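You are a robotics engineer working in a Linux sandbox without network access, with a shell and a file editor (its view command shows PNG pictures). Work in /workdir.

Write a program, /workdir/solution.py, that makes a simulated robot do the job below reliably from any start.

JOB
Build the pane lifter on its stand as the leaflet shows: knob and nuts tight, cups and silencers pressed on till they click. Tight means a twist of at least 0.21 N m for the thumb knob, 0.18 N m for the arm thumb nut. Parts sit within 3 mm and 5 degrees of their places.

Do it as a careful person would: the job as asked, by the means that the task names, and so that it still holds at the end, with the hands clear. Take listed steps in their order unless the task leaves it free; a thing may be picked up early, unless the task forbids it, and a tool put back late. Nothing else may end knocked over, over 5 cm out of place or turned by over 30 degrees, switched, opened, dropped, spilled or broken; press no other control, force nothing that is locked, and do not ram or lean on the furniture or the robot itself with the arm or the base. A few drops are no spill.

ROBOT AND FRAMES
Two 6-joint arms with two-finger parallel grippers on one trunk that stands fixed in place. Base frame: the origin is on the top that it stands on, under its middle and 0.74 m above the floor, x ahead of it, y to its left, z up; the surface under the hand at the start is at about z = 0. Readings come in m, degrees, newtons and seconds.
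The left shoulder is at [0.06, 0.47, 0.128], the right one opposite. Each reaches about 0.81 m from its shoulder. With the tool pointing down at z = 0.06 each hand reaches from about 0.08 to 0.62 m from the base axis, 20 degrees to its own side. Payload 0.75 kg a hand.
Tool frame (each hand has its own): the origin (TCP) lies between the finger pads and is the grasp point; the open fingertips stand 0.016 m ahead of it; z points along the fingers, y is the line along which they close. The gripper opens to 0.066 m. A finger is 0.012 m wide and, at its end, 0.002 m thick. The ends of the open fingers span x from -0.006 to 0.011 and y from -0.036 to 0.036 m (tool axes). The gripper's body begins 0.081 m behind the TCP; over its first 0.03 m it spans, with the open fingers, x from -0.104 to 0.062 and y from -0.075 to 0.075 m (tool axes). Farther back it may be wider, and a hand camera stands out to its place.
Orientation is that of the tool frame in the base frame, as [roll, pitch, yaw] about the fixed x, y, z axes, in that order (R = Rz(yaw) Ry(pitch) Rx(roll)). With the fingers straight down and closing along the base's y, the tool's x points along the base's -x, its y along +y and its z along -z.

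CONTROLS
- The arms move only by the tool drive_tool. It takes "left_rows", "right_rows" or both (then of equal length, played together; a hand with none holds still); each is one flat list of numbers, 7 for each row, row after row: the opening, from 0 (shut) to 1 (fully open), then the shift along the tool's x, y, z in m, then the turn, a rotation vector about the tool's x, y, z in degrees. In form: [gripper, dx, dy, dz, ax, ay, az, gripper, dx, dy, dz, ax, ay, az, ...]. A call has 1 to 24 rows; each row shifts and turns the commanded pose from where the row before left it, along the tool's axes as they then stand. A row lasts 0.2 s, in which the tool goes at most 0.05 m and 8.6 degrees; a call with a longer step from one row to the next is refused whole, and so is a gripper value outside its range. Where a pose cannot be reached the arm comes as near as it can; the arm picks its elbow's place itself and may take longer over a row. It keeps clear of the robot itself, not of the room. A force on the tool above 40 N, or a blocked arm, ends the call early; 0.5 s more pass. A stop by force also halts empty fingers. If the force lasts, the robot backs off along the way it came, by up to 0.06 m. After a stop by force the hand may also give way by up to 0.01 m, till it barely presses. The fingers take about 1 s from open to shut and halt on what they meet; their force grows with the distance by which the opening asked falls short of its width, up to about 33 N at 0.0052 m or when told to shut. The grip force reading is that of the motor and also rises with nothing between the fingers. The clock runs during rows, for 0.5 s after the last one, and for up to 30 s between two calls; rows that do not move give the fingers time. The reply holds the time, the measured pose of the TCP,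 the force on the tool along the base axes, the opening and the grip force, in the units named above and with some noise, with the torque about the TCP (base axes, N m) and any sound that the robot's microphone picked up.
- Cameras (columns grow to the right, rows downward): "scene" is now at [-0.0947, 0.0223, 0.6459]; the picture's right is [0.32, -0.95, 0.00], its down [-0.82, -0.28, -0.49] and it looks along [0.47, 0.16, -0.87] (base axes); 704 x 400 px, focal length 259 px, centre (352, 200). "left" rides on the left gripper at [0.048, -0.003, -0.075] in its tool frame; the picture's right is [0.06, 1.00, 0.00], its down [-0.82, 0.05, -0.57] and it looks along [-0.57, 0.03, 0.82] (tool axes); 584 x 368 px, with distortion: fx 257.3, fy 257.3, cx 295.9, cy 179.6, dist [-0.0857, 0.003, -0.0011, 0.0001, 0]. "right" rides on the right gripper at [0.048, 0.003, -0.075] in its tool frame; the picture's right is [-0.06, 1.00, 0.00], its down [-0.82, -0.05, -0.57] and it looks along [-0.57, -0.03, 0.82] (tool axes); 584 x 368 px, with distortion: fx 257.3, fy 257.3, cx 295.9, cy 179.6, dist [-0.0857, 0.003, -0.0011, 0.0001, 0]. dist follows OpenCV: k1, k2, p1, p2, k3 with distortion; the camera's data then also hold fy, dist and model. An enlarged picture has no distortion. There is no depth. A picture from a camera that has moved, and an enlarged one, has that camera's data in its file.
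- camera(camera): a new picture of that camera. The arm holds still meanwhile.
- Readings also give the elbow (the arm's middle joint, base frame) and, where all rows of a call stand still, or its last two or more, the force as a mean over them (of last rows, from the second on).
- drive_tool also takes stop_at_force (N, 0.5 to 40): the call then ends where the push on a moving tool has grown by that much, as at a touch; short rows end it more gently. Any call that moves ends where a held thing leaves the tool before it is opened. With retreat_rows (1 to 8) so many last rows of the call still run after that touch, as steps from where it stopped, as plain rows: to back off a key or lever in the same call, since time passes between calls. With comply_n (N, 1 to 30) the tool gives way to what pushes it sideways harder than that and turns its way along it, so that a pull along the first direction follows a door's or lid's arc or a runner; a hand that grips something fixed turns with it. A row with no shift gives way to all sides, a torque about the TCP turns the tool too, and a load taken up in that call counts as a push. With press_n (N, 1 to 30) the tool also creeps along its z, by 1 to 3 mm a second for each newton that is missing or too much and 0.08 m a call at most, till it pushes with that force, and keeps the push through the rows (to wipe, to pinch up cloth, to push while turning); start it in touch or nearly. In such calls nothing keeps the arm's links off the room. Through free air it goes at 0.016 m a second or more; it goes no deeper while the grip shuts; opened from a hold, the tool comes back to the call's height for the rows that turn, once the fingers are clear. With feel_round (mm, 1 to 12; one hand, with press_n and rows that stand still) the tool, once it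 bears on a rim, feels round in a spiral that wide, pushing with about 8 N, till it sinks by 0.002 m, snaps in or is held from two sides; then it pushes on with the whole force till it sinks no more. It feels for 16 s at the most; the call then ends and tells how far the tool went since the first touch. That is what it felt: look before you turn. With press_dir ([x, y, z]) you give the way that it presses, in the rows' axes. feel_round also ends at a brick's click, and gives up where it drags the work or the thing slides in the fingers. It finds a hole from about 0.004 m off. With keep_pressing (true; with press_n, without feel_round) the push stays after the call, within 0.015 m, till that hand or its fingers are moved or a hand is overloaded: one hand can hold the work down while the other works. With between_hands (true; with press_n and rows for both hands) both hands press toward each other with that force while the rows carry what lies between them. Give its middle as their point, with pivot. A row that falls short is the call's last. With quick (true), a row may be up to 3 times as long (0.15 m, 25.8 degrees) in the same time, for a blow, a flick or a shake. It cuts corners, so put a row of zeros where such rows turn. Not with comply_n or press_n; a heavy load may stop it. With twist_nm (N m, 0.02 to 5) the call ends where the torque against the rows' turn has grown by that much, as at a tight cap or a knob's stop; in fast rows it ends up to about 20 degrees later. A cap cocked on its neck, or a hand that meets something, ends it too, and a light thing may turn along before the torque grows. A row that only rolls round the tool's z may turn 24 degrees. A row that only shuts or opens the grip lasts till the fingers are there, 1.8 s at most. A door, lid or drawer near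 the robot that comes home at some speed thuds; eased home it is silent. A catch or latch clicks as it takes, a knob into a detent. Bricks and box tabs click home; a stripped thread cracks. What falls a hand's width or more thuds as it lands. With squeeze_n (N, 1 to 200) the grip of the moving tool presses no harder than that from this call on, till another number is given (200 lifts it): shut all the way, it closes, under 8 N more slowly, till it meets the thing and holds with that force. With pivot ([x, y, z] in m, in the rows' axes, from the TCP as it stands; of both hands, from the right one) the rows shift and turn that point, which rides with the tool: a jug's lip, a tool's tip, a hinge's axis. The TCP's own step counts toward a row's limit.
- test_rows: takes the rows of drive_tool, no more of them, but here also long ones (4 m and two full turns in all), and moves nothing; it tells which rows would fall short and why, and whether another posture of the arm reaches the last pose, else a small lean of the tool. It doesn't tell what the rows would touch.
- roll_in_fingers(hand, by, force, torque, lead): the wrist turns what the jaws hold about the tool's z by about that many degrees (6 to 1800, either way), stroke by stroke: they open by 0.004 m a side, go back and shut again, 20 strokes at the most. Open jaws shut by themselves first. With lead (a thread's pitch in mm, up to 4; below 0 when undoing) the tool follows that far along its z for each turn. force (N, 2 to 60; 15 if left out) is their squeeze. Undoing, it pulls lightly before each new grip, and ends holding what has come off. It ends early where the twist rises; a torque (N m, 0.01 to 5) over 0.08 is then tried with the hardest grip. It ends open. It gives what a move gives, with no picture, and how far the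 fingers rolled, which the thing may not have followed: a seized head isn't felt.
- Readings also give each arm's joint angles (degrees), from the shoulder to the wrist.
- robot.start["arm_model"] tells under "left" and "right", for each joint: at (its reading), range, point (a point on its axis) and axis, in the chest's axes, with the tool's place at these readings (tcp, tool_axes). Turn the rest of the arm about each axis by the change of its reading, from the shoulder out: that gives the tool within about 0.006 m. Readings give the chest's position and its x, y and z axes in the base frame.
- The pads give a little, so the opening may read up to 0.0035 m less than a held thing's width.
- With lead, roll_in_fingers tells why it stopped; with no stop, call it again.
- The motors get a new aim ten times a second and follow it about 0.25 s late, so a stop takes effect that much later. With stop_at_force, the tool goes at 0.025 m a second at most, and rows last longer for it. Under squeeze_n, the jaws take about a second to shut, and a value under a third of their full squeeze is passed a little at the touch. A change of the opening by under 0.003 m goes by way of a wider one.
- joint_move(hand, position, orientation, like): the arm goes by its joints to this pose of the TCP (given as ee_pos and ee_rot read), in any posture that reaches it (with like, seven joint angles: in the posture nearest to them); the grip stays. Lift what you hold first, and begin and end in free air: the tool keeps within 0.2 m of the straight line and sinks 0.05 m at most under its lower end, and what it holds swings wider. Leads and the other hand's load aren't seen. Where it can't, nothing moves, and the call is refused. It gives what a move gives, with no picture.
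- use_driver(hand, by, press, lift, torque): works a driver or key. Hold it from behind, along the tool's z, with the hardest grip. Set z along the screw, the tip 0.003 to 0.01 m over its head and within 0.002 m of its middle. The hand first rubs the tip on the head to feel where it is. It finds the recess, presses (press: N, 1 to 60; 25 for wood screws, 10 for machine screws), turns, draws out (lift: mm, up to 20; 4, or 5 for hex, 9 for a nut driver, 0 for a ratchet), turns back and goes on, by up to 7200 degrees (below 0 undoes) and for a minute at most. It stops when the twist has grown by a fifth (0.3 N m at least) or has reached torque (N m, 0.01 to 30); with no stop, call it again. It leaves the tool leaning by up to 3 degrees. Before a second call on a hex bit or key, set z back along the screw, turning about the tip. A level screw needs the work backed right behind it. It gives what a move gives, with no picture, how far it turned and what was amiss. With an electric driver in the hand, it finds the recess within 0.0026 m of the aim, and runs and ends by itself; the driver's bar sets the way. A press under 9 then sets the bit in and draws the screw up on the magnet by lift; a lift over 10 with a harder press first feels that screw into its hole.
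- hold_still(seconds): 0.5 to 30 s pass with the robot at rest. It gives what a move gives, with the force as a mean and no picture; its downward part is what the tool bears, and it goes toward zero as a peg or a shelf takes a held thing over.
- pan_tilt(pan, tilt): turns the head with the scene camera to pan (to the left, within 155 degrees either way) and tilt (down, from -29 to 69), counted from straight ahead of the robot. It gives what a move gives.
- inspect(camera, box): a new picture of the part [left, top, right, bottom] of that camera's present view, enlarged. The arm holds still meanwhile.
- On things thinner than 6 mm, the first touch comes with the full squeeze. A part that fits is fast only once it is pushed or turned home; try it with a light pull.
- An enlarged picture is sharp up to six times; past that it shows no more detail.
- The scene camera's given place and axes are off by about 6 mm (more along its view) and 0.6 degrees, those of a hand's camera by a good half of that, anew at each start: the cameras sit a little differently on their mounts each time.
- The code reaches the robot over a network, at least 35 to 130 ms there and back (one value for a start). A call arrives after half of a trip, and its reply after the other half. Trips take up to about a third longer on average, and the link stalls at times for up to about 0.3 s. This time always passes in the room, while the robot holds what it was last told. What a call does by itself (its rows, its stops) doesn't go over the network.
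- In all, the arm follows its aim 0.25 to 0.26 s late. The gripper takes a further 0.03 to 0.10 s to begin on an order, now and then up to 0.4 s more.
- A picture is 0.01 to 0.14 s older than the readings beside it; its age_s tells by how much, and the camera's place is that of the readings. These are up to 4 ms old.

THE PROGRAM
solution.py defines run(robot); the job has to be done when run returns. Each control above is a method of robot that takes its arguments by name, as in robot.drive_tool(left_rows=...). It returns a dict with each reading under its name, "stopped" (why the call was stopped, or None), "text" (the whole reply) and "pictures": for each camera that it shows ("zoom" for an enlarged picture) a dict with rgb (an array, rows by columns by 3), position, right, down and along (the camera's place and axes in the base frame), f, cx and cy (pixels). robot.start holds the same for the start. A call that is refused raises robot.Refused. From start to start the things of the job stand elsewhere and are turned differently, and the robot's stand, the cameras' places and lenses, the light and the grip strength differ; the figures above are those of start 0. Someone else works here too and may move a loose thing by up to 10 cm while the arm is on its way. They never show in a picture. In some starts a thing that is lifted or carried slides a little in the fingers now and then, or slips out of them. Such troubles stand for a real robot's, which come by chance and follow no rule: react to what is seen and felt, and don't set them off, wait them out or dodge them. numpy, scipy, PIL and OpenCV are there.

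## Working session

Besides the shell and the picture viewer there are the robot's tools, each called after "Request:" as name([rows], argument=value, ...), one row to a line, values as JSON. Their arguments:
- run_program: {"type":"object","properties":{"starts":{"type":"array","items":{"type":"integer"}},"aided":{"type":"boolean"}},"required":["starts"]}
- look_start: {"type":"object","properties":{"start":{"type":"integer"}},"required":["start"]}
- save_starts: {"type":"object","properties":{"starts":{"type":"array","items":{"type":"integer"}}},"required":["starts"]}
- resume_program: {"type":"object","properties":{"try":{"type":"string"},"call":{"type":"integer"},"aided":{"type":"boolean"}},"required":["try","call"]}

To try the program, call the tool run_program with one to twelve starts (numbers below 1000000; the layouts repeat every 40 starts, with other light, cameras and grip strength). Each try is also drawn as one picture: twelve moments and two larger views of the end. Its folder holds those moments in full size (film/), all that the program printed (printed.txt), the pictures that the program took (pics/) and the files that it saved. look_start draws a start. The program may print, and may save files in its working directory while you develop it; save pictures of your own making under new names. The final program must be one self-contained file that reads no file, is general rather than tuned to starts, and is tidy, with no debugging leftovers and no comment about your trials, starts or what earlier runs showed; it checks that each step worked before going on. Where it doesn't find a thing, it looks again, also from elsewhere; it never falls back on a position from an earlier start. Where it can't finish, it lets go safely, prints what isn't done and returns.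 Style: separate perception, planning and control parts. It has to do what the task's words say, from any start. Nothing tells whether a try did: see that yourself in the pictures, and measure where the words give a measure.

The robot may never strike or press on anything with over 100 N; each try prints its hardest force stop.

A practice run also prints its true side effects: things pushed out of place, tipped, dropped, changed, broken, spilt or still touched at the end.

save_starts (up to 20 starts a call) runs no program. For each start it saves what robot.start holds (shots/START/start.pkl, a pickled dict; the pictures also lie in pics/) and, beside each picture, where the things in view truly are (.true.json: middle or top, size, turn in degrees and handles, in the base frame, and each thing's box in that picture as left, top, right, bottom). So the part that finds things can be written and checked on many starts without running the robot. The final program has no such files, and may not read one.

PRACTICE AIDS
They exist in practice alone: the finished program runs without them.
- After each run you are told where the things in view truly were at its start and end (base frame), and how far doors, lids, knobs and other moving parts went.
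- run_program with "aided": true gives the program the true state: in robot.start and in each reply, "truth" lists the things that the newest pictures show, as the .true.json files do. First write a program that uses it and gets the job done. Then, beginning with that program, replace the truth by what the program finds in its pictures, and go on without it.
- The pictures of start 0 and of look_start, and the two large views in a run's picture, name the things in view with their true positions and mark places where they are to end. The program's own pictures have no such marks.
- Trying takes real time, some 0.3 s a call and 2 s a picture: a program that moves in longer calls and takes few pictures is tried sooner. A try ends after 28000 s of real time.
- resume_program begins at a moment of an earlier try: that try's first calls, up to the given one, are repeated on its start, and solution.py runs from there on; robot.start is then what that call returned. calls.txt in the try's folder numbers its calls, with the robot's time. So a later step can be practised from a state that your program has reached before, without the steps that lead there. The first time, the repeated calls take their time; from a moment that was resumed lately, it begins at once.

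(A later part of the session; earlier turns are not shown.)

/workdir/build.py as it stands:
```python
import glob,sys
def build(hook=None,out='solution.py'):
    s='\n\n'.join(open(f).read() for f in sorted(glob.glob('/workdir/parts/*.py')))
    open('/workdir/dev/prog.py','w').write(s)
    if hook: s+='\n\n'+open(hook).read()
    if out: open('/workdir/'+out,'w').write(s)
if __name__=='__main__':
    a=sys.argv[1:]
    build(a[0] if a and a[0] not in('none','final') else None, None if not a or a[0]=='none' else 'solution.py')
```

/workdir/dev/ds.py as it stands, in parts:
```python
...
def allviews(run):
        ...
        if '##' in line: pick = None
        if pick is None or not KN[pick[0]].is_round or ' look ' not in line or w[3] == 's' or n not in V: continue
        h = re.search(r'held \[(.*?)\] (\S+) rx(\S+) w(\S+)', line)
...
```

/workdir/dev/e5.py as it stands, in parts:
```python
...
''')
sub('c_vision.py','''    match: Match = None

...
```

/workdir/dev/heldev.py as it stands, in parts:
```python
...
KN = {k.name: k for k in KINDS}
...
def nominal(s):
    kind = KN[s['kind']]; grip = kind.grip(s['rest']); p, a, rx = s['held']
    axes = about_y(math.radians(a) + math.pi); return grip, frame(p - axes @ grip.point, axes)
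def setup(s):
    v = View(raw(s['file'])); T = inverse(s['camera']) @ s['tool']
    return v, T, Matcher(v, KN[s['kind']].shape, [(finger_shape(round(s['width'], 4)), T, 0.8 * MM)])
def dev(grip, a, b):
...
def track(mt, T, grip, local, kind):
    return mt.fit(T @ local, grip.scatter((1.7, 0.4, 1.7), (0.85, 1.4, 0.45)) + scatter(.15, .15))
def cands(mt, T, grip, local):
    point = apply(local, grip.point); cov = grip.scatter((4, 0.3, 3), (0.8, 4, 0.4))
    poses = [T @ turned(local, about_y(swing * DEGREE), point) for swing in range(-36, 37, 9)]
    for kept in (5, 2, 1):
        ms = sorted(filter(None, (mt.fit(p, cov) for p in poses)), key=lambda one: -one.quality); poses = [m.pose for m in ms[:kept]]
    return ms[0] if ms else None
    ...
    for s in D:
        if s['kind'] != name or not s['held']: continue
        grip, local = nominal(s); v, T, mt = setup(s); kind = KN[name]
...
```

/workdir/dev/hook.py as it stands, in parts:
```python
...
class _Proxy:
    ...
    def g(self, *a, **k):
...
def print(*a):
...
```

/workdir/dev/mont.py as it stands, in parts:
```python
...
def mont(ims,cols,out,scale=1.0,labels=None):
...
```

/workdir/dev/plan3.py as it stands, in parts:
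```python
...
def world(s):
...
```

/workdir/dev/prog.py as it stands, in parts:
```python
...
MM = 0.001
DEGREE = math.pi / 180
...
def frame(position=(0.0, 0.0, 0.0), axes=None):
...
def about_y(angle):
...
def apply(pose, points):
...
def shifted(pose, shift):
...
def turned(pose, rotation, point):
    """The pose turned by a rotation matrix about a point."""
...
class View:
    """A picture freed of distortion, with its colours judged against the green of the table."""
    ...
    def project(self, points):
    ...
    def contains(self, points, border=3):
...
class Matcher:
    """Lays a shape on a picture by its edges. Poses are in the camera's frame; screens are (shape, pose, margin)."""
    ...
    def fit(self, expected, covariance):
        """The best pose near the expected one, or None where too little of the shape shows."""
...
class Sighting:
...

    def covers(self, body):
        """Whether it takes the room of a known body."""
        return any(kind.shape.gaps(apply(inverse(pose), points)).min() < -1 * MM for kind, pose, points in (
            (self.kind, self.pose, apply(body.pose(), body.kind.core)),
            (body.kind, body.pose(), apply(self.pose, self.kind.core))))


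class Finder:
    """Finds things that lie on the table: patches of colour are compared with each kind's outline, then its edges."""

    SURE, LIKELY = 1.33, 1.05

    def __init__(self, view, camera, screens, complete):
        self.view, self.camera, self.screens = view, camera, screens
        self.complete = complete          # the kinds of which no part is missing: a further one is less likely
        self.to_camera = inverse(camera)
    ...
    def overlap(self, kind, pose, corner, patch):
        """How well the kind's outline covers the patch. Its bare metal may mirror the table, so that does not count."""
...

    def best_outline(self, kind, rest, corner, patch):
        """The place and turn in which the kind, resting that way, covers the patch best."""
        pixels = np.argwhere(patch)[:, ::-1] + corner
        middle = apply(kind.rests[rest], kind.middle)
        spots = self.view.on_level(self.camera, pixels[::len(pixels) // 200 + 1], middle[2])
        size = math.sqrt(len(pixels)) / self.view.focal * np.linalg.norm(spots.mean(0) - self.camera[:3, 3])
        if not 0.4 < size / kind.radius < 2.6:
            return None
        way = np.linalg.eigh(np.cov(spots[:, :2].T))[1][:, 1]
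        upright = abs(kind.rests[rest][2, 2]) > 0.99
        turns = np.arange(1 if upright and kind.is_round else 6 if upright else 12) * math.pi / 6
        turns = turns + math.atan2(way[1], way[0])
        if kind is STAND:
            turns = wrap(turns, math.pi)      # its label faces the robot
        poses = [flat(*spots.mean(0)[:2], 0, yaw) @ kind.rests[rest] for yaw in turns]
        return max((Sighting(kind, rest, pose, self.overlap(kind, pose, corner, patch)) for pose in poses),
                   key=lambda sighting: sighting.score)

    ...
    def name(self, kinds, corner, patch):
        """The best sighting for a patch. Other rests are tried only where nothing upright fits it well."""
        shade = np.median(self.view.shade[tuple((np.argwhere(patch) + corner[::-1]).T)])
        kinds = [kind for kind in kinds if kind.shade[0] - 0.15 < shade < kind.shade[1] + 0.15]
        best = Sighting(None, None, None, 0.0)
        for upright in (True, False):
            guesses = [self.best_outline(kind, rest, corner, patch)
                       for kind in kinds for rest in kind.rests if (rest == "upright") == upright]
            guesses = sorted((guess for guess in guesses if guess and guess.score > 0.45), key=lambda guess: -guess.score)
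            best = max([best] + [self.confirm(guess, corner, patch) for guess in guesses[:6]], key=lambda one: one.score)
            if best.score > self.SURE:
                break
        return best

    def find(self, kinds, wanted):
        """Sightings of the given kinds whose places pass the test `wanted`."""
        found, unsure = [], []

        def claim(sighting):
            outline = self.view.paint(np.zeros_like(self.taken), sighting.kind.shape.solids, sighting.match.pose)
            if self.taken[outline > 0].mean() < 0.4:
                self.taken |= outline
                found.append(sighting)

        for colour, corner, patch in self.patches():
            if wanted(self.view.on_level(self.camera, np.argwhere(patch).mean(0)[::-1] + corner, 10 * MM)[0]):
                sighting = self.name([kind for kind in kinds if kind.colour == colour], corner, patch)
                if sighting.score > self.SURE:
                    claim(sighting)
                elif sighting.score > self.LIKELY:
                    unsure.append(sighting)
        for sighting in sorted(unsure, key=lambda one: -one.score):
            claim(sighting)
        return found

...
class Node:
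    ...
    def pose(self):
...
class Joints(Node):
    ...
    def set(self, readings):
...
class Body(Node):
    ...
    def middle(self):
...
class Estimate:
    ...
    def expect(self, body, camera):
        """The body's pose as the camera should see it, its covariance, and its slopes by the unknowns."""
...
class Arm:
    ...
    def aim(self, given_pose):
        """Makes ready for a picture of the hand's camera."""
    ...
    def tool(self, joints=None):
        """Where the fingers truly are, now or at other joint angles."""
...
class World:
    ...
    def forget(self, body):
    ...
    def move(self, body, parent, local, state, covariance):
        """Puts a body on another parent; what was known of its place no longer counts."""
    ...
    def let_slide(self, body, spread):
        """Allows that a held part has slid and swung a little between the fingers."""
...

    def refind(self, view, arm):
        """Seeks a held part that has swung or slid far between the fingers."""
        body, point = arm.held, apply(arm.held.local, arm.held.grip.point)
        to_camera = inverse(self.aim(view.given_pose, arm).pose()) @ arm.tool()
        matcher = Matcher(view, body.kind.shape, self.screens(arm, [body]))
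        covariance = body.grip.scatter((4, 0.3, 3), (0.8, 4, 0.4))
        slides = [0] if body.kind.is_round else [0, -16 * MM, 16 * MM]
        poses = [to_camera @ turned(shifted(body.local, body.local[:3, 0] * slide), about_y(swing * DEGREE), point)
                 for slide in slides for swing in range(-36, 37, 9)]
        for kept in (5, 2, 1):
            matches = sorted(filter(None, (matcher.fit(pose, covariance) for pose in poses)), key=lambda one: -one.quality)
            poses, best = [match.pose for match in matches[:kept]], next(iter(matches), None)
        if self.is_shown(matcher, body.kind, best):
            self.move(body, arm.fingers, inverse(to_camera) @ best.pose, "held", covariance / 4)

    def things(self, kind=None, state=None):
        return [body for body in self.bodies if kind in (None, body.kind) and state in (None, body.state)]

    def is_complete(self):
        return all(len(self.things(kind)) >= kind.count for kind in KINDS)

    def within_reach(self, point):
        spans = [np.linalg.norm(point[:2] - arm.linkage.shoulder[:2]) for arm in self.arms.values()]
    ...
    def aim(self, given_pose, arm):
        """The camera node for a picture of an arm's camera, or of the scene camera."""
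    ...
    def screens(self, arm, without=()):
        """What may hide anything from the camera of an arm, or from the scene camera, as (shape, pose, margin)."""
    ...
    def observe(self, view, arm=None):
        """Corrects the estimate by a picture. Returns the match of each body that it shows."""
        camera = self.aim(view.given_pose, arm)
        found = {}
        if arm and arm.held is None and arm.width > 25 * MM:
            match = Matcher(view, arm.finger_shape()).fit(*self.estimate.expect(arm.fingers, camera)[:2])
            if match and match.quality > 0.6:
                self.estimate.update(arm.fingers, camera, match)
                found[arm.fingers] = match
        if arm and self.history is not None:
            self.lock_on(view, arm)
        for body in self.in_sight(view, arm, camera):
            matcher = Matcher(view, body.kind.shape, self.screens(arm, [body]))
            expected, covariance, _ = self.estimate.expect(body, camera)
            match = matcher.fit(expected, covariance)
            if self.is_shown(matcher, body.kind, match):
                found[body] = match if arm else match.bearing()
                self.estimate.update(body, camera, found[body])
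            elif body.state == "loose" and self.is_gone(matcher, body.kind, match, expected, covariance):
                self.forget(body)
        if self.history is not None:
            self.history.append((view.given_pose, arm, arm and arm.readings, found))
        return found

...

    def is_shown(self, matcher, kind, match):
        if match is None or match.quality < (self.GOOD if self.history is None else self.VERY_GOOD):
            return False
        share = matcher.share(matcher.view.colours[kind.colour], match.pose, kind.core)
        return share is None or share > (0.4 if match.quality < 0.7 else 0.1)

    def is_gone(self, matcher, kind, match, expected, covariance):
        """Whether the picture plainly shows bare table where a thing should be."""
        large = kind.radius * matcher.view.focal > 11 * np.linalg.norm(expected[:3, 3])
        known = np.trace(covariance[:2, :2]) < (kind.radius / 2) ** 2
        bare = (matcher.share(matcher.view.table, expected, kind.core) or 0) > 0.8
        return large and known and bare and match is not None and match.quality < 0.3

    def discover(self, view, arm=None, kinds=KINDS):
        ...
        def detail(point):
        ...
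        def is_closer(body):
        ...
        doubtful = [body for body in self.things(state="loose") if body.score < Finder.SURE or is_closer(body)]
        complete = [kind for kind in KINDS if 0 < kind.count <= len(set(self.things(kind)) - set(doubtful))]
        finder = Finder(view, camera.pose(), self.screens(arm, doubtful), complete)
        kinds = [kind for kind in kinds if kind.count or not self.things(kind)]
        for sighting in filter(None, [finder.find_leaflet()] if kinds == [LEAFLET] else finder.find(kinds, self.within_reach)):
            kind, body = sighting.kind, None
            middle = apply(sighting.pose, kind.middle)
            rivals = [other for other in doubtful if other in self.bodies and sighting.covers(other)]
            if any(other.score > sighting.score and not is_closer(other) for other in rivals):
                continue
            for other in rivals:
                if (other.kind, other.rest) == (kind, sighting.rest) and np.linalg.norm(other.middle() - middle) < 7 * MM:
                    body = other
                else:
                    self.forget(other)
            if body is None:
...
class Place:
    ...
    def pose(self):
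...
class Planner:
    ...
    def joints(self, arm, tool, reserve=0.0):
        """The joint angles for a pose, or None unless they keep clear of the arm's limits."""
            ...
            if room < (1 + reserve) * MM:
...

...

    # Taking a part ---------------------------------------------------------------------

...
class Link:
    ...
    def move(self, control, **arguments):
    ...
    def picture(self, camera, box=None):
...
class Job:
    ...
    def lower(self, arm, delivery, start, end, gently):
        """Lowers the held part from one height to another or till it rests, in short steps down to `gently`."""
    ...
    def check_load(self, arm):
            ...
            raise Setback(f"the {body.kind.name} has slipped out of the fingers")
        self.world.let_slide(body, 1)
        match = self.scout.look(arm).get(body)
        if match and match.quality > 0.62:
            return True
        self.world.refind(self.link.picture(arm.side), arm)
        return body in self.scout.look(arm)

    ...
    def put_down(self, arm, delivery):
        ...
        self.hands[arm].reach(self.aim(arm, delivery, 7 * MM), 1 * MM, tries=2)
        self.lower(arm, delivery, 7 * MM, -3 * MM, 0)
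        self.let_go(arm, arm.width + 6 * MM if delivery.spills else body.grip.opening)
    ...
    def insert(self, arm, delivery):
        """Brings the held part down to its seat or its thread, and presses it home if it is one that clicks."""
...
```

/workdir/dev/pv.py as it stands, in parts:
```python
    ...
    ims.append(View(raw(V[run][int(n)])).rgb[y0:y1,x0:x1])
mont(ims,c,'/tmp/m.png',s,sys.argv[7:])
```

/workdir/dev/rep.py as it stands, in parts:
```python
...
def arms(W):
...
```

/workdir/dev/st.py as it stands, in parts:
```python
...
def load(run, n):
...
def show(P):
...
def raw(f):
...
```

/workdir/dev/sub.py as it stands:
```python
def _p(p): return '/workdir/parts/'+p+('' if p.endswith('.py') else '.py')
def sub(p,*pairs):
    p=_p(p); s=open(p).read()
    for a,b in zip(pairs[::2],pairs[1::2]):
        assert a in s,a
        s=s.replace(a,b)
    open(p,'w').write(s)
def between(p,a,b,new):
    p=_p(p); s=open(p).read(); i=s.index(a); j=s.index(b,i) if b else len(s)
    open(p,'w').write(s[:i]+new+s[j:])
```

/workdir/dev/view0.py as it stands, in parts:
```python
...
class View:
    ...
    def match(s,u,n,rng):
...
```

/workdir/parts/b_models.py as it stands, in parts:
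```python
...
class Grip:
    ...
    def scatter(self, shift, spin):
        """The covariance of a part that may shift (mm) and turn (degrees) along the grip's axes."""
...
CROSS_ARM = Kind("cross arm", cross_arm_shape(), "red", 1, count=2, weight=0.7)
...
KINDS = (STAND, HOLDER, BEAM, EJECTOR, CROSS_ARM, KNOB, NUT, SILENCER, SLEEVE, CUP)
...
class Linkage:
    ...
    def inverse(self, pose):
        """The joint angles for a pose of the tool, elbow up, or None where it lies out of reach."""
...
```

```bash
cd /workdir/dev; cat > heldev2.py <<'E'
from heldev import *
rng = np.random.default_rng(0)
for name in sys.argv[1:]:
    S = [s for s in D if s['kind'] == name and s['held'] and abs(s['held'][1]) < 50][::2]; kind = KN[name]; R = {}
    for s in S:
        grip, true = nominal(s); v, T, mt = setup(s)
        for off in ((3, 0, 0), (6, 0, 0), (0, 3, 0), (0, 6, 0), (0, 0, 10), (0, 0, 25)):
            o = np.array(off) * rng.choice([-1, 1]); pt = apply(true, grip.point)
            local = shifted(turned(true, about_y(o[2] * DEGREE), pt), np.array([o[0], 0, o[1]]) * MM)
            m = track(mt, T, grip, local, kind); c = cands(mt, T, grip, local); q = m.quality if m else 0
            e = lambda x: (np.hypot(*(inverse(true) @ inverse(T) @ x.pose)[:2, 3]) / MM, abs(dev(grip, true, inverse(T) @ x.pose)[2])) if x else (99, 99)
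            R.setdefault(off, []).append((q, c.quality - q, *e(m), *e(c)))
    for k, r in R.items():
        r = np.array(r); q = lambda i, f, *ps: '/'.join(f % np.quantile(r[:, i], p) for p in ps)
        print(name, k, 'q', q(0, '%.2f', .15, .5, .85), 'gain', q(1, '%.2f', .15, .5, .85), 'track tip', q(2, '%.1f', .5, .85), 'tilt', q(3, '%.0f', .5, .85), 'refind tip', q(4, '%.1f', .5, .85), 'tilt', q(5, '%.0f', .5, .85))
E
export OMP_NUM_THREADS=1; python3 heldev2.py silencer sleeve > /tmp/o1 2>&1 & python3 heldev2.py 'thumb nut' 'suction cup' > /tmp/o2 2>&1; wait; cat /tmp/o1 /tmp/o2
```

```text
silencer (3, 0, 0) q 0.70/0.77/0.91 gain 0.00/0.04/0.09 track tip 0.4/2.1 tilt 0/1 refind tip 0.6/3.7 tilt 6/10
silencer (6, 0, 0) q 0.71/0.78/0.87 gain 0.00/0.04/0.11 track tip 0.6/3.0 tilt 1/1 refind tip 0.6/2.9 tilt 3/9
silencer (0, 3, 0) q 0.71/0.77/0.89 gain 0.00/0.03/0.10 track tip 0.5/2.2 tilt 1/1 refind tip 0.6/3.5 tilt 4/9
silencer (0, 6, 0) q 0.64/0.75/0.84 gain 0.01/0.10/0.15 track tip 0.9/3.4 tilt 1/2 refind tip 0.6/3.0 tilt 4/9
silencer (0, 0, 10) q 0.58/0.70/0.77 gain 0.05/0.16/0.25 track tip 2.8/4.1 tilt 9/10 refind tip 0.6/2.9 tilt 6/9
silencer (0, 0, 25) q 0.46/0.50/0.65 gain 0.17/0.29/0.39 track tip 7.6/10.2 tilt 25/25 refind tip 0.6/3.0 tilt 6/9
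sleeve (3, 0, 0) q 0.94/0.96/1.00 gain 0.00/0.01/0.02 track tip 0.2/0.3 tilt 0/0 refind tip 0.2/0.4 tilt 0/2
sleeve (6, 0, 0) q 0.95/0.97/1.00 gain -0.01/0.00/0.02 track tip 0.2/0.3 tilt 0/1 refind tip 0.2/0.8 tilt 0/2
sleeve (0, 3, 0) q 0.94/0.97/1.00 gain 0.00/0.00/0.01 track tip 0.2/0.3 tilt 0/0 refind tip 0.2/1.4 tilt 0/3
sleeve (0, 6, 0) q 0.93/0.96/0.99 gain -0.01/0.01/0.03 track tip 0.4/0.6 tilt 1/1 refind tip 0.2/0.4 tilt 0/2
sleeve (0, 0, 10) q 0.66/0.82/0.96 gain 0.03/0.16/0.30 track tip 3.7/4.3 tilt 8/10 refind tip 0.2/0.7 tilt 0/2
sleeve (0, 0, 25) q 0.43/0.58/0.76 gain 0.22/0.38/0.53 track tip 9.2/10.0 tilt 24/25 refind tip 0.2/1.4 tilt 0/3
thumb nut (3, 0, 0) q 0.87/0.97/0.99 gain -0.01/0.00/0.06 track tip 0.4/0.6 tilt 0/1 refind tip 0.8/1.5 tilt 1/5
thumb nut (6, 0, 0) q 0.83/0.95/0.98 gain 0.00/0.01/0.08 track tip 0.5/1.0 tilt 0/1 refind tip 0.6/1.5 tilt 1/5
thumb nut (0, 3, 0) q 0.86/0.98/0.99 gain -0.01/0.00/0.08 track tip 0.5/0.9 tilt 0/1 refind tip 0.9/1.5 tilt 1/5
thumb nut (0, 6, 0) q 0.77/0.94/0.99 gain -0.01/0.03/0.17 track tip 0.7/1.7 tilt 0/1 refind tip 0.7/1.4 tilt 1/5
thumb nut (0, 0, 10) q 0.66/0.79/0.93 gain 0.03/0.12/0.29 track tip 2.2/3.3 tilt 8/9 refind tip 0.8/1.5 tilt 1/5
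thumb nut (0, 0, 25) q 0.45/0.57/0.72 gain 0.23/0.37/0.52 track tip 5.2/7.8 tilt 25/25 refind tip 0.6/1.5 tilt 1/5
suction cup (3, 0, 0) q 0.91/0.95/0.97 gain -0.00/0.01/0.02 track tip 0.2/0.6 tilt 0/0 refind tip 0.7/3.5 tilt 1/8
suction cup (6, 0, 0) q 0.90/0.94/0.97 gain 0.00/0.02/0.04 track tip 0.2/0.8 tilt 0/1 refind tip 0.6/4.6 tilt 1/10
suction cup (0, 3, 0) q 0.89/0.95/0.97 gain -0.00/0.01/0.04 track tip 0.2/0.7 tilt 0/1 refind tip 0.9/4.6 tilt 1/10
suction cup (0, 6, 0) q 0.88/0.94/0.97 gain -0.02/0.02/0.04 track tip 0.4/0.8 tilt 0/1 refind tip 0.9/3.3 tilt 1/7
suction cup (0, 0, 10) q 0.68/0.83/0.94 gain 0.02/0.15/0.25 track tip 4.6/5.5 tilt 7/9 refind tip 0.9/4.5 tilt 1/10
suction cup (0, 0, 25) q 0.25/0.42/0.64 gain 0.31/0.54/0.71 track tip 12.3/14.5 tilt 25/25 refind tip 0.9/2.4 tilt 1/5
```

```bash
cd /workdir/dev; sed -i 's/ or not KN\[pick\[0\]\].is_round or/ or/' ds.py; R=$(cd ../runs; ls -d 03[6-9]_start*); A=$(echo "$R" | awk 'NR%2'); B=$(echo "$R" | awk 'NR%2==0'); export OMP_NUM_THREADS=1; python3 ds.py a $A & python3 ds.py b $B; wait
python3 - <<'E'
s=open('heldev.py').read()
s=s.replace("poses = [T @ turned(local, about_y(swing * DEGREE), point) for swing in range(-36, 37, 9)]","poses = [T @ turned(shifted(local, local[:3, 0] * sl * MM), about_y(swing * DEGREE), point) for sl in ([0] if len(mt.shape.lines) == 0 else [0, -16, 16]) for swing in range(-36, 37, 9)]")
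s=s.replace("(0.85, 1.4, 0.45)","(0.85, 1.4 if kind.is_round else 3.2, 0.45)")
s=s.replace("axes = about_y(math.radians(a) + math.pi); return grip, frame(p - axes @ grip.point, axes)","axes = about_y(math.radians(a) + math.pi)\n    if kind is CROSS_ARM and 0: pass\n    return grip, frame(p - axes @ grip.point, axes)")
s=s.replace("if s['kind'] != name or not s['held']: continue","if s['kind'] != name or not s['held'] or not (KN[name].is_round or s['rest'] == 'upright'): continue")
open('heldev.py','w').write(s)
s=open('heldev2.py').read()
s=s.replace("abs(s['held'][1]) < 50][::2]","abs(s['held'][1]) < 50 and s['rest'] == 'upright'][:24:2]").replace("((3, 0, 0), (6, 0, 0), (0, 3, 0), (0, 6, 0), (0, 0, 10), (0, 0, 25))","((6, 0, 0), (12, 0, 0), (0, 5, 0), (0, 0, 12), (0, 0, 25))")
open('heldev2.py','w').write(s)
E
(time python3 heldev.py 'main beam' ejector 'cross arm') > /tmp/o1 2>&1 & python3 heldev2.py 'main beam' ejector 'cross arm' > /tmp/o2 2>&1; wait; cat /tmp/o1 /tmp/o2
```

```text
528
591
Still running in the background as job /tmp/bash_jobs.1000/2781d2bcb4a5 (pid 10064).
```

```bash
cat /tmp/o1 /tmp/o2
```

```text
main beam 0 16 q 0.68/0.77/0.85 share 1.00/1.00/1.00 gain 0.01/0.12/0.22 track [ 0.1 -0.1 -0. ] [0.3 0.4 1.1] refind [-0.  -0.  -0.4] [0.4 0.5 1.2]
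ejector 0 16 q 0.94/0.95/0.97 share 0.98/0.98/1.00 gain 0.00/0.01/0.02 track [ 0.1 -0.1 -0. ] [0.1 0.1 0. ] refind [ 0.1 -0.1 -0. ] [0.1 0.1 0. ]
cross arm -45 5 q 0.92/0.92/0.93 share 1.00/1.00/1.00 gain 0.00/0.00/0.01 track [-0.   0.1 -0. ] [0.1 0.1 0.1] refind [-0.   0.1 -0. ] [0.1 0.1 0.1]
cross arm 0 34 q 0.72/0.78/0.86 share 1.00/1.00/1.00 gain 0.00/0.05/0.17 track [-0.1  0.1  0. ] [0.3 0.2 0.2] refind [-0.2  0.1  0.1] [0.5 0.3 0.3]

real	5m40.080s
user	5m31.254s
sys	0m2.021s
main beam (6, 0, 0) q 0.72/0.84/0.90 gain -0.01/0.01/0.10 track tip 0.3/2.2 tilt 1/3 refind tip 0.2/0.4 tilt 0/2
main beam (12, 0, 0) q 0.55/0.61/0.68 gain 0.20/0.22/0.34 track tip 8.8/9.0 tilt 2/3 refind tip 0.2/0.4 tilt 0/2
main beam (0, 5, 0) q 0.71/0.82/0.87 gain -0.00/0.00/0.21 track tip 0.4/0.9 tilt 1/2 refind tip 0.1/0.4 tilt 0/2
main beam (0, 0, 12) q 0.67/0.72/0.83 gain 0.00/0.14/0.22 track tip 0.7/1.0 tilt 2/3 refind tip 0.1/0.4 tilt 0/2
main beam (0, 0, 25) q 0.15/0.20/0.29 gain 0.55/0.67/0.74 track tip 3.0/3.5 tilt 17/22 refind tip 0.1/0.4 tilt 0/2
ejector (6, 0, 0) q 0.96/0.97/0.98 gain -0.00/0.00/0.04 track tip 0.2/0.3 tilt 0/0 refind tip 0.1/0.2 tilt 0/0
ejector (12, 0, 0) q 0.44/0.53/0.58 gain 0.38/0.47/0.51 track tip 10.4/12.6 tilt 0/4 refind tip 0.1/0.2 tilt 0/0
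ejector (0, 5, 0) q 0.93/0.97/0.99 gain 0.00/0.00/0.02 track tip 0.1/0.1 tilt 0/0 refind tip 0.1/0.2 tilt 0/0
ejector (0, 0, 12) q 0.94/0.98/0.99 gain -0.00/0.00/0.01 track tip 0.1/0.2 tilt 0/0 refind tip 0.1/0.2 tilt 0/0
ejector (0, 0, 25) q 0.26/0.31/0.33 gain 0.63/0.68/0.72 track tip 5.7/5.9 tilt 19/23 refind tip 0.1/0.2 tilt 0/0
cross arm (6, 0, 0) q 0.76/0.82/0.87 gain 0.01/0.04/0.09 track tip 1.2/1.4 tilt 1/1 refind tip 0.1/0.5 tilt 0/0
cross arm (12, 0, 0) q 0.47/0.58/0.65 gain 0.18/0.29/0.34 track tip 7.2/7.8 tilt 3/4 refind tip 0.1/0.7 tilt 0/0
cross arm (0, 5, 0) q 0.79/0.83/0.89 gain -0.02/0.01/0.05 track tip 0.5/0.8 tilt 0/1 refind tip 0.1/0.6 tilt 0/0
cross arm (0, 0, 12) q 0.79/0.83/0.89 gain -0.03/0.01/0.08 track tip 0.3/0.9 tilt 1/2 refind tip 0.1/0.5 tilt 0/0
cross arm (0, 0, 25) q 0.27/0.37/0.44 gain 0.43/0.51/0.61 track tip 3.5/3.8 tilt 17/21 refind tip 0.2/0.8 tilt 0/0
```

```bash
cd /workdir; python3 - <<'E'
import sys; sys.path.insert(0,'dev')
from sub import *
between('d_world','    def refind(self, view, arm):','    def things(self','''    def refind(self, view, arm):
        """Seeks a held part afar if it does not fit well where it was. A round part's tilt hardly shows, so its old
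        pose is kept unless the new one fits much better."""
        body, camera = arm.held, self.aim(view.given_pose, arm)
        matcher = Matcher(view, body.kind.shape, self.screens(arm, [body]))
        near = matcher.fit(*self.estimate.expect(body, camera)[:2])
        quality = near.quality if near else 0
        if quality > 0.85:
            return
        to_camera, point = inverse(camera.pose()) @ arm.tool(), apply(body.local, body.grip.point)
        covariance = body.grip.scatter((4, 0.3, 3), (0.8, 4, 0.4))
        slides = [0] if body.kind.is_round else [0, -16 * MM, 16 * MM]
        poses = [to_camera @ turned(shifted(body.local, body.local[:3, 0] * slide), about_y(swing * DEGREE), point)
                 for slide in slides for swing in range(-36, 37, 9)]
        for kept in (5, 2, 1):
            matches = sorted(filter(None, (matcher.fit(pose, covariance) for pose in poses)), key=lambda one: -one.quality)
            poses, best = [match.pose for match in matches[:kept]], next(iter(matches), None)
        lead = 0.08 + 0.35 * (1 - quality) if body.kind.is_round else 0.04
        if best and best.quality > max(quality + lead, self.VERY_GOOD):
            self.move(body, arm.fingers, inverse(to_camera) @ best.pose, "held", covariance / 4)

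''')
between('d_world','    def is_shown(self','    def is_gone(self','''    def is_shown(self, matcher, body, match):
        """Whether a match holds. The fewer edges it has found, the more of the body's colour has to show."""
        if match is None or match.quality < (self.GOOD if self.history is None else self.VERY_GOOD):
            return False
        share = matcher.share(matcher.view.colours[body.kind.colour], match.pose, body.kind.core)
        return body.state == "held" or share is None or share > min(4 * (0.75 - match.quality), 0.4)

''')
sub('d_world','self.is_shown(matcher, body.kind, match)','self.is_shown(matcher, body, match)',
'''            if any(other.score > sighting.score and not is_closer(other) for other in rivals):
                continue
            for other in rivals:
                if (other.kind, other.rest) == (kind, sighting.rest) and np.linalg.norm(other.middle() - middle) < 7 * MM:
''','''            if any(other.detail > 1.4 * detail(middle) or other.score > sighting.score and not is_closer(other)
                   for other in rivals):
                continue
            for other in rivals:
                if sighting.shows(other):
''')
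sub('c_vision','''    def covers(self, body):''','''    def shows(self, body):
        """Whether it is a known body, lying much as that was thought to."""
        gaps = self.kind.shape.gaps(apply(inverse(self.pose) @ body.pose(), body.kind.skin))
        return (self.kind, self.rest) == (body.kind, body.rest) and gaps.max() < 7 * MM

    def covers(self, body):''')
between('g_job','''        self.world.let_slide(body, 1)
        match''','    # Taking a part','''        self.world.let_slide(body, 1)
        view = self.link.picture(arm.side)
        self.world.refind(view, arm)
        return body in self.world.observe(view, arm)

''')
sub('g_job','self.lower(arm, delivery, 7 * MM, -3 * MM, 0)','self.lower(arm, delivery, 7 * MM, -6 * MM, -6 * MM)')
E
python3 build.py none; cd dev; cat > fnd.py <<'E'
"""fnd.py run dump from to x y: what the finder makes of the patch at x y in each picture"""
from ds import *
run, dump, a, b = sys.argv[1], int(sys.argv[2]), int(sys.argv[3]), int(sys.argv[4]); spot = np.array([float(sys.argv[5]), float(sys.argv[6]), 10]) * MM
P = load(run, dump); W = P.world; V = allviews(run); ims = []; labs = []
for o in [o for o in W.things(state='loose') if np.linalg.norm(o.middle() - spot) < 0.03]: W.forget(o)
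old = Finder.confirm; seen = []
def confirm(s, g, *a):
    ov = g.score; r = old(s, g, *a); seen.append('%s/%s o%.2f q%.2f s%.2f' % (g.kind.name[-3:], g.rest[:3], ov, r.match.quality if r.match else 0, r.score)); return r
Finder.confirm = confirm
for n, f in V.items():
    if not a <= n <= b: continue
    v = View(raw(f)); arm = W.arms['left'] if 'left' in f else W.arms['right'] if 'right' in f else None
    if arm:
        j = arm.linkage.inverse(v.given_pose @ inverse(arm.mount))
        if j is None: continue
        arm.joints.set(j); arm.width = 0.066
    cam = W.aim(v.given_pose, arm); p = apply(inverse(cam.pose()), spot[None])
    if not v.contains(p, 10)[0]: continue
    seen.clear(); F = Finder(v, cam.pose(), W.screens(arm), [k for k in KINDS if 0 < k.count <= len(W.things(k))])
    r = F.find([k for k in KINDS if k.count], lambda x: np.linalg.norm(x - spot) < 0.03)
    print(n, os.path.basename(f), 'px/mm %.1f' % (v.focal / np.linalg.norm(p) * MM), [(s.kind.name, s.rest, round(s.score, 2)) for s in r], sorted(set(seen), key=lambda s: s[-4:])[::-1][:4])
    u = v.project(p)[0]; h = v.focal / np.linalg.norm(p) * 0.035; M = np.array([[100 / h, 0, 100 - u[0] * 100 / h], [0, 100 / h, 100 - u[1] * 100 / h]])
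    ims.append(np.vstack([cv2.warpAffine(v.rgb, M, (200, 200), flags=cv2.INTER_CUBIC), cv2.warpAffine(np.dstack([v.colours['neutral'] * 255, F.taken * 255, v.table * 120]).astype(np.uint8), M, (200, 200))])); labs.append(str(n))
from mont import mont
if ims: mont(ims[:14], 7, '/tmp/m.png', 1, labs[:14])
E
export OMP_NUM_THREADS=1; python3 fnd.py 039_start123 743 612 743 139 -201 | sed 's/np.float64//g' | cut -c1-220
```

```text
612 661_right.png px/mm 2.0 [] []
618 667_scene.png px/mm 0.4 [] []
623 672_zoom.png px/mm 1.1 [('thumb nut', 'edge', (1.05))] ['nut/edg o0.62 q0.69 s1.05', 'cer/upr o0.64 q0.74 s1.03', 'cer/inv o0.65 q0.68 s0.85', 'nut/lyi o0.65 q0.44 s0.83']
624 673_zoom.png px/mm 1.1 [] ['cer/upr o0.65 q0.74 s1.04', 'cer/inv o0.66 q0.76 s0.96', 'nut/edg o0.63 q0.50 s0.87', 'nut/lyi o0.64 q0.32 s0.70']
626 675_scene.png px/mm 0.4 [] []
631 680_zoom.png px/mm 1.1 [] ['nut/edg o0.62 q0.67 s1.03', 'cer/upr o0.63 q0.65 s0.93', 'nut/lyi o0.64 q0.54 s0.92', 'cer/inv o0.64 q0.66 s0.82']
632 681_zoom.png px/mm 1.1 [] ['cer/upr o0.65 q0.71 s1.00', 'nut/edg o0.63 q0.52 s0.88', 'cer/inv o0.66 q0.60 s0.77', 'nut/lyi o0.63 q0.37 s0.74']
634 683_scene.png px/mm 0.4 [] ['cer/upr o0.60 q0.70 s1.02', 'nut/edg o0.58 q0.65 s0.97', 'nut/lyi o0.58 q0.38 s0.68', 'cer/lyi o0.56 q0.45 s0.54']
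642 691_zoom.png px/mm 1.1 [] ['nut/edg o0.63 q0.64 s1.02', 'cer/upr o0.65 q0.60 s0.90', 'cer/upr o0.64 q0.61 s0.89', 'nut/lyi o0.64 q0.50 s0.88']
643 692_zoom.png px/mm 1.1 [] ['cer/upr o0.65 q0.71 s1.01', 'cer/upr o0.63 q0.52 s0.79', 'nut/lyi o0.65 q0.40 s0.78', 'nut/lyi o0.64 q0.40 s0.78']
645 694_scene.png px/mm 0.4 [] []
651 700_zoom.png px/mm 1.1 [] ['cer/upr o0.67 q0.57 s0.87', 'nut/lyi o0.66 q0.48 s0.85', 'cer/inv o0.68 q0.62 s0.81', 'nut/edg o0.62 q0.41 s0.76']
654 703_zoom.png px/mm 1.1 [] ['nut/edg o0.61 q0.51 s0.87', 'nut/edg o0.62 q0.51 s0.87', 'nut/lyi o0.64 q0.44 s0.83', 'cer/upr o0.67 q0.50 s0.81']
671 720_right.png px/mm 1.0 [('thumb nut', 'edge', (1.07))] ['nut/edg o0.59 q0.69 s1.07', 'cer/upr o0.55 q0.72 s1.01', 'nut/lyi o0.57 q0.60 s0.97', 'cer/inv o0.59 q0.61 s0.82']
678 728_left.png px/mm 0.7 [] []
680 730_left.png px/mm 0.6 [] []
684 734_left.png px/mm 0.5 [] []
713 764_right.png px/mm 0.7 [] ['nut/lyi o0.48 q0.49 s0.76']
715 766_right.png px/mm 0.6 [] []
719 771_right.png px/mm 1.1 [('silencer', 'upright', (1.13))] ['cer/upr o0.79 q0.71 s1.13', 'nut/edg o0.62 q0.70 s1.10', 'cer/inv o0.79 q0.63 s0.95', 'nut/lyi o0.51 q0.25 s0.54']
721 773_right.png px/mm 0.8 [] []
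731 783_left.png px/mm 0.6 [] []
733 785_left.png px/mm 0.5 [] []
```

View /tmp/m.png

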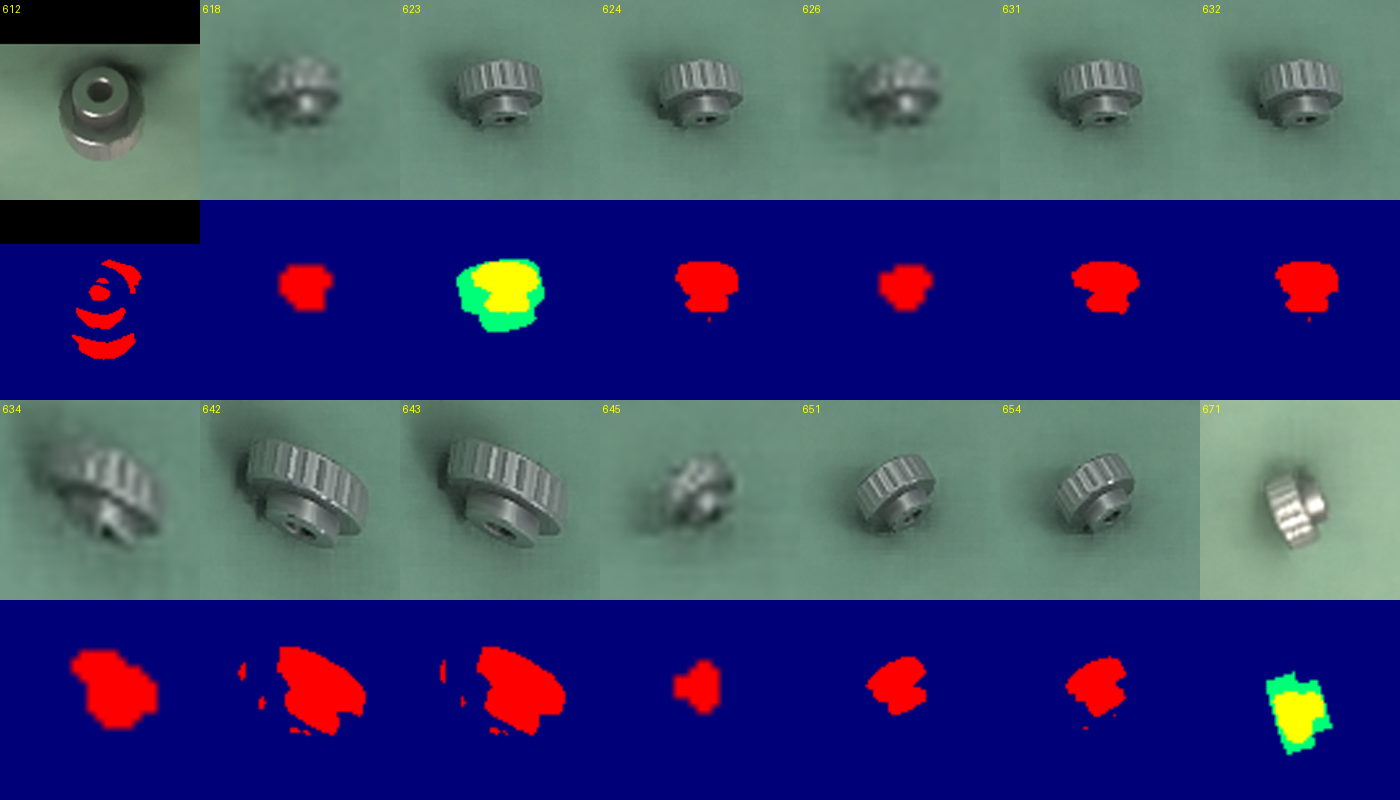

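```bash
cd /workdir; python3 - <<'E'
import sys; sys.path.insert(0,'dev')
from sub import *
sub('c_vision','''    def best_outline(self, kind, rest, corner, patch):
        """The place and turn in which the kind, resting that way, covers the patch best."""''','''    def outlines(self, kind, rest, corner, patch):
        """The kind laid on the patch in all turns, resting that way; those that cover it best come first."""''',
'''        if not 0.4 < size / kind.radius < 2.6:
            return None''','''        if not 0.4 < size / kind.radius < 2.6:
            return []''',
'''        return max((Sighting(kind, rest, pose, self.overlap(kind, pose, corner, patch)) for pose in poses),
                   key=lambda sighting: sighting.score)''','''        return ranked(Sighting(kind, rest, pose, self.overlap(kind, pose, corner, patch)) for pose in poses)''',
'''        for sighting in sorted(unsure, key=lambda one: -one.score):''','''        for sighting in ranked(unsure):''',
'''class Finder:''','''def ranked(sightings):
    return sorted(sightings, key=lambda sighting: -sighting.score)


class Finder:''')
between('c_vision','''        """The best sighting for a patch. Other''','    def find(self, kinds','''        """The best sighting for a patch. Other rests, then other turns, are tried only while nothing fits it well."""
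        shade = np.median(self.view.shade[tuple((np.argwhere(patch) + corner[::-1]).T)])
        kinds = [kind for kind in kinds if kind.shade[0] - 0.15 < shade < kind.shade[1] + 0.15]

        def rounds():
            yield ranked(guess for kind in kinds for guess in self.outlines(kind, "upright", corner, patch)[:1])
            tipped = [self.outlines(kind, rest, corner, patch) for kind in kinds for rest in list(kind.rests)[1:]]
            yield ranked(guess for turns in tipped for guess in turns[:2])[:9]
            yield ranked(guess for turns in tipped for guess in turns
                         if guess.kind.is_round and guess.kind not in self.complete and guess.match is None)[:24]

        best = Sighting(None, None, None, 0.0)
        for guesses in rounds():
            best = ranked([best] + [self.confirm(guess, corner, patch) for guess in guesses if guess.score > 0.45])[0]
            if best.score > self.SURE:
                break
        return best

''')
E
python3 build.py none; cd dev; export OMP_NUM_THREADS=1; time python3 fnd.py 039_start123 743 612 743 139 -201 | sed 's/np.float64//g' | cut -c1-200 | grep -v '\[\] \[\]';  python3 fnd.py 039_start55 851 849 862 256 240 | sed 's/np.float64//g' | cut -c1-200;  python3 fnd.py 039_start122 1026 976 990 108 112 | sed 's/np.float64//g' | cut -c1-200; python3 fnd.py 039_start131 883 748 883 128 -386 | sed 's/np.float64//g' | cut -c1-200
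```

```text
623 672_zoom.png px/mm 1.1 [('thumb nut', 'edge', (1.08))] ['nut/edg o0.58 q0.72 s1.08', 'nut/edg o0.62 q0.69 s1.05', 'cer/upr o0.64 q0.74 s1.03', 'nut/edg o0.58 q0.63 s0.99']
624 673_zoom.png px/mm 1.1 [] ['nut/edg o0.58 q0.69 s1.05', 'cer/upr o0.65 q0.74 s1.04', 'cer/inv o0.66 q0.76 s0.96', 'nut/edg o0.61 q0.52 s0.92']
631 680_zoom.png px/mm 1.1 [('thumb nut', 'edge', (1.11))] ['nut/edg o0.56 q0.75 s1.11', 'nut/edg o0.62 q0.67 s1.03', 'nut/edg o0.56 q0.63 s0.99', 'nut/edg o0.61 q0.63 s0.98']
632 681_zoom.png px/mm 1.1 [('thumb nut', 'edge', (1.08))] ['nut/edg o0.59 q0.72 s1.08', 'cer/upr o0.65 q0.71 s1.00', 'nut/edg o0.59 q0.63 s0.98', 'nut/edg o0.63 q0.52 s0.88']
634 683_scene.png px/mm 0.4 [('thumb nut', 'edge', (1.19))] ['nut/edg o0.50 q0.88 s1.19', 'nut/edg o0.50 q0.75 s1.05', 'nut/lyi o0.49 q0.73 s1.03', 'cer/upr o0.60 q0.70 s1.02']
642 691_zoom.png px/mm 1.1 [] ['nut/edg o0.59 q0.65 s1.02', 'nut/edg o0.63 q0.64 s1.02', 'nut/edg o0.62 q0.52 s0.90', 'cer/upr o0.65 q0.60 s0.90']
643 692_zoom.png px/mm 1.1 [] ['cer/upr o0.65 q0.71 s1.01', 'nut/edg o0.61 q0.63 s1.01', 'nut/edg o0.59 q0.65 s1.01', 'nut/edg o0.61 q0.52 s0.90']
651 700_zoom.png px/mm 1.1 [('thumb nut', 'edge', (1.1))] ['nut/edg o0.59 q0.75 s1.10', 'nut/edg o0.59 q0.69 s1.04', 'nut/lyi o0.57 q0.66 s0.98', 'nut/edg o0.59 q0.62 s0.97']
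654 703_zoom.png px/mm 1.1 [('thumb nut', 'edge', (1.14))] ['nut/edg o0.58 q0.78 s1.14', 'nut/edg o0.59 q0.78 s1.14', 'nut/edg o0.59 q0.67 s1.03', 'nut/edg o0.58 q0.66 s1.01']
671 720_right.png px/mm 1.0 [('thumb nut', 'edge', (1.07))] ['nut/edg o0.59 q0.69 s1.07', 'cer/upr o0.55 q0.72 s1.01', 'nut/lyi o0.57 q0.60 s0.97', 'nut/edg o0.46 q0.69 s0.97']
713 764_right.png px/mm 0.7 [] ['nut/lyi o0.48 q0.49 s0.76']
719 771_right.png px/mm 1.1 [('silencer', 'upright', (1.13))] ['cer/upr o0.79 q0.71 s1.13', 'nut/edg o0.62 q0.70 s1.10', 'nut/edg o0.59 q0.65 s1.03', 'cer/inv o0.79 q0.63 s0.95']
849 909_left.png px/mm 1.7 [('silencer', 'lying', (1.33))] ['cer/lyi o0.85 q0.83 s1.33', 'cer/lyi o0.85 q0.79 s1.31', 'cer/lyi o0.85 q0.81 s1.31', 'cer/lyi o0.85 q0.79 s1.30']
850 910_left.png px/mm 1.7 [('silencer', 'lying', (1.33))] ['cer/lyi o0.85 q0.83 s1.33', 'cer/lyi o0.86 q0.79 s1.28', 'cer/lyi o0.86 q0.76 s1.28', 'cer/lyi o0.85 q0.76 s1.27']
851 911_left.png px/mm 1.7 [('silencer', 'lying', (1.3))] ['cer/lyi o0.85 q0.78 s1.30', 'cer/lyi o0.84 q0.78 s1.29', 'cer/lyi o0.85 q0.75 s1.26', 'cer/lyi o0.85 q0.75 s1.25']
854 914_left.png px/mm 1.4 [] []
857 917_left.png px/mm 1.9 [('silencer', 'lying', (1.36))] ['cer/lyi o0.86 q0.81 s1.36', 'cer/lyi o0.79 q0.68 s1.16', 'cer/upr o0.66 q0.43 s0.95', 'cer/inv o0.61 q0.34 s0.72']
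861 921_left.png px/mm 2.7 [('silencer', 'lying', (1.37))] ['cer/lyi o0.86 q0.83 s1.37', 'cer/lyi o0.79 q0.69 s1.16', 'cer/upr o0.69 q0.46 s0.99', 'nut/edg o0.79 q0.43 s0.74']
862 922_left.png px/mm 2.7 [('silencer', 'lying', (1.39))] ['cer/lyi o0.87 q0.85 s1.39', 'cer/lyi o0.79 q0.70 s1.17', 'cer/upr o0.70 q0.46 s0.99', 'nut/edg o0.78 q0.50 s0.81']
976 1037_left.png px/mm 1.0 [('silencer', 'upright', (1.41))] ['cer/upr o0.68 q0.87 s1.41']
978 1039_left.png px/mm 1.7 [('silencer', 'upright', (1.3))] ['cer/upr o0.64 q0.79 s1.30', 'cer/inv o0.71 q0.59 s1.03', 'cer/lyi o0.53 q0.41 s0.70', 'cer/lyi o0.54 q0.32 s0.63']
981 1042_left.png px/mm 1.3 [('silencer', 'upright', (1.41))] ['cer/upr o0.69 q0.88 s1.41']
983 1044_left.png px/mm 1.7 [('silencer', 'upright', (1.33))] ['cer/upr o0.65 q0.81 s1.33', 'cer/inv o0.71 q0.61 s1.05', 'cer/lyi o0.57 q0.42 s0.76', 'cer/lyi o0.55 q0.38 s0.69']
987 1048_left.png px/mm 2.2 [('silencer', 'inverted', (1.18))] ['cer/inv o0.69 q0.74 s1.18', 'cer/inv o0.57 q0.70 s1.08', 'cer/upr o0.62 q0.53 s1.02', 'cer/upr o0.59 q0.46 s0.93']
990 1051_left.png px/mm 1.4 [('silencer', 'upright', (1.33))] ['cer/upr o0.71 q0.79 s1.33']
750 807_right.png px/mm 0.9 [] []
753 810_scene.png px/mm 0.4 [] []
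759 816_zoom.png px/mm 1.1 [] ['cer/inv o0.46 q0.44 s0.72', 'nut/edg o0.51 q0.51 s0.67', 'nut/lyi o0.48 q0.45 s0.60', 'nut/lyi o0.52 q0.35 s0.52']
762 819_zoom.png px/mm 1.1 [] ['nut/lyi o0.47 q0.47 s0.61', 'nut/edg o0.46 q0.56 s0.59', 'nut/lyi o0.48 q0.21 s0.36']
764 821_scene.png px/mm 0.4 [] []
770 827_zoom.png px/mm 1.1 [] ['nut/edg o0.51 q0.57 s0.73', 'cer/inv o0.45 q0.42 s0.69', 'nut/lyi o0.48 q0.52 s0.66', 'nut/edg o0.49 q0.33 s0.48']
773 830_zoom.png px/mm 1.1 [] ['nut/lyi o0.47 q0.42 s0.55', 'nut/edg o0.47 q0.35 s0.48', 'nut/edg o0.45 q0.23 s0.34', 'nut/lyi o0.49 q0.17 s0.32']
786 843_scene.png px/mm 0.4 [] []
792 849_zoom.png px/mm 1.1 [] ['cer/upr o0.47 q0.39 s0.79', 'cer/inv o0.48 q0.47 s0.76', 'nut/edg o0.50 q0.52 s0.70', 'nut/lyi o0.48 q0.42 s0.59']
803 860_left.png px/mm 0.4 [] []
819 876_left.png px/mm 0.5 [] []
855 914_right.png px/mm 0.6 [] []
857 916_right.png px/mm 0.7 [] []
861 920_right.png px/mm 0.8 [] []
863 922_right.png px/mm 0.7 [] []
real	0m19.701s
user	0m19.561s
sys	0m0.419s
```

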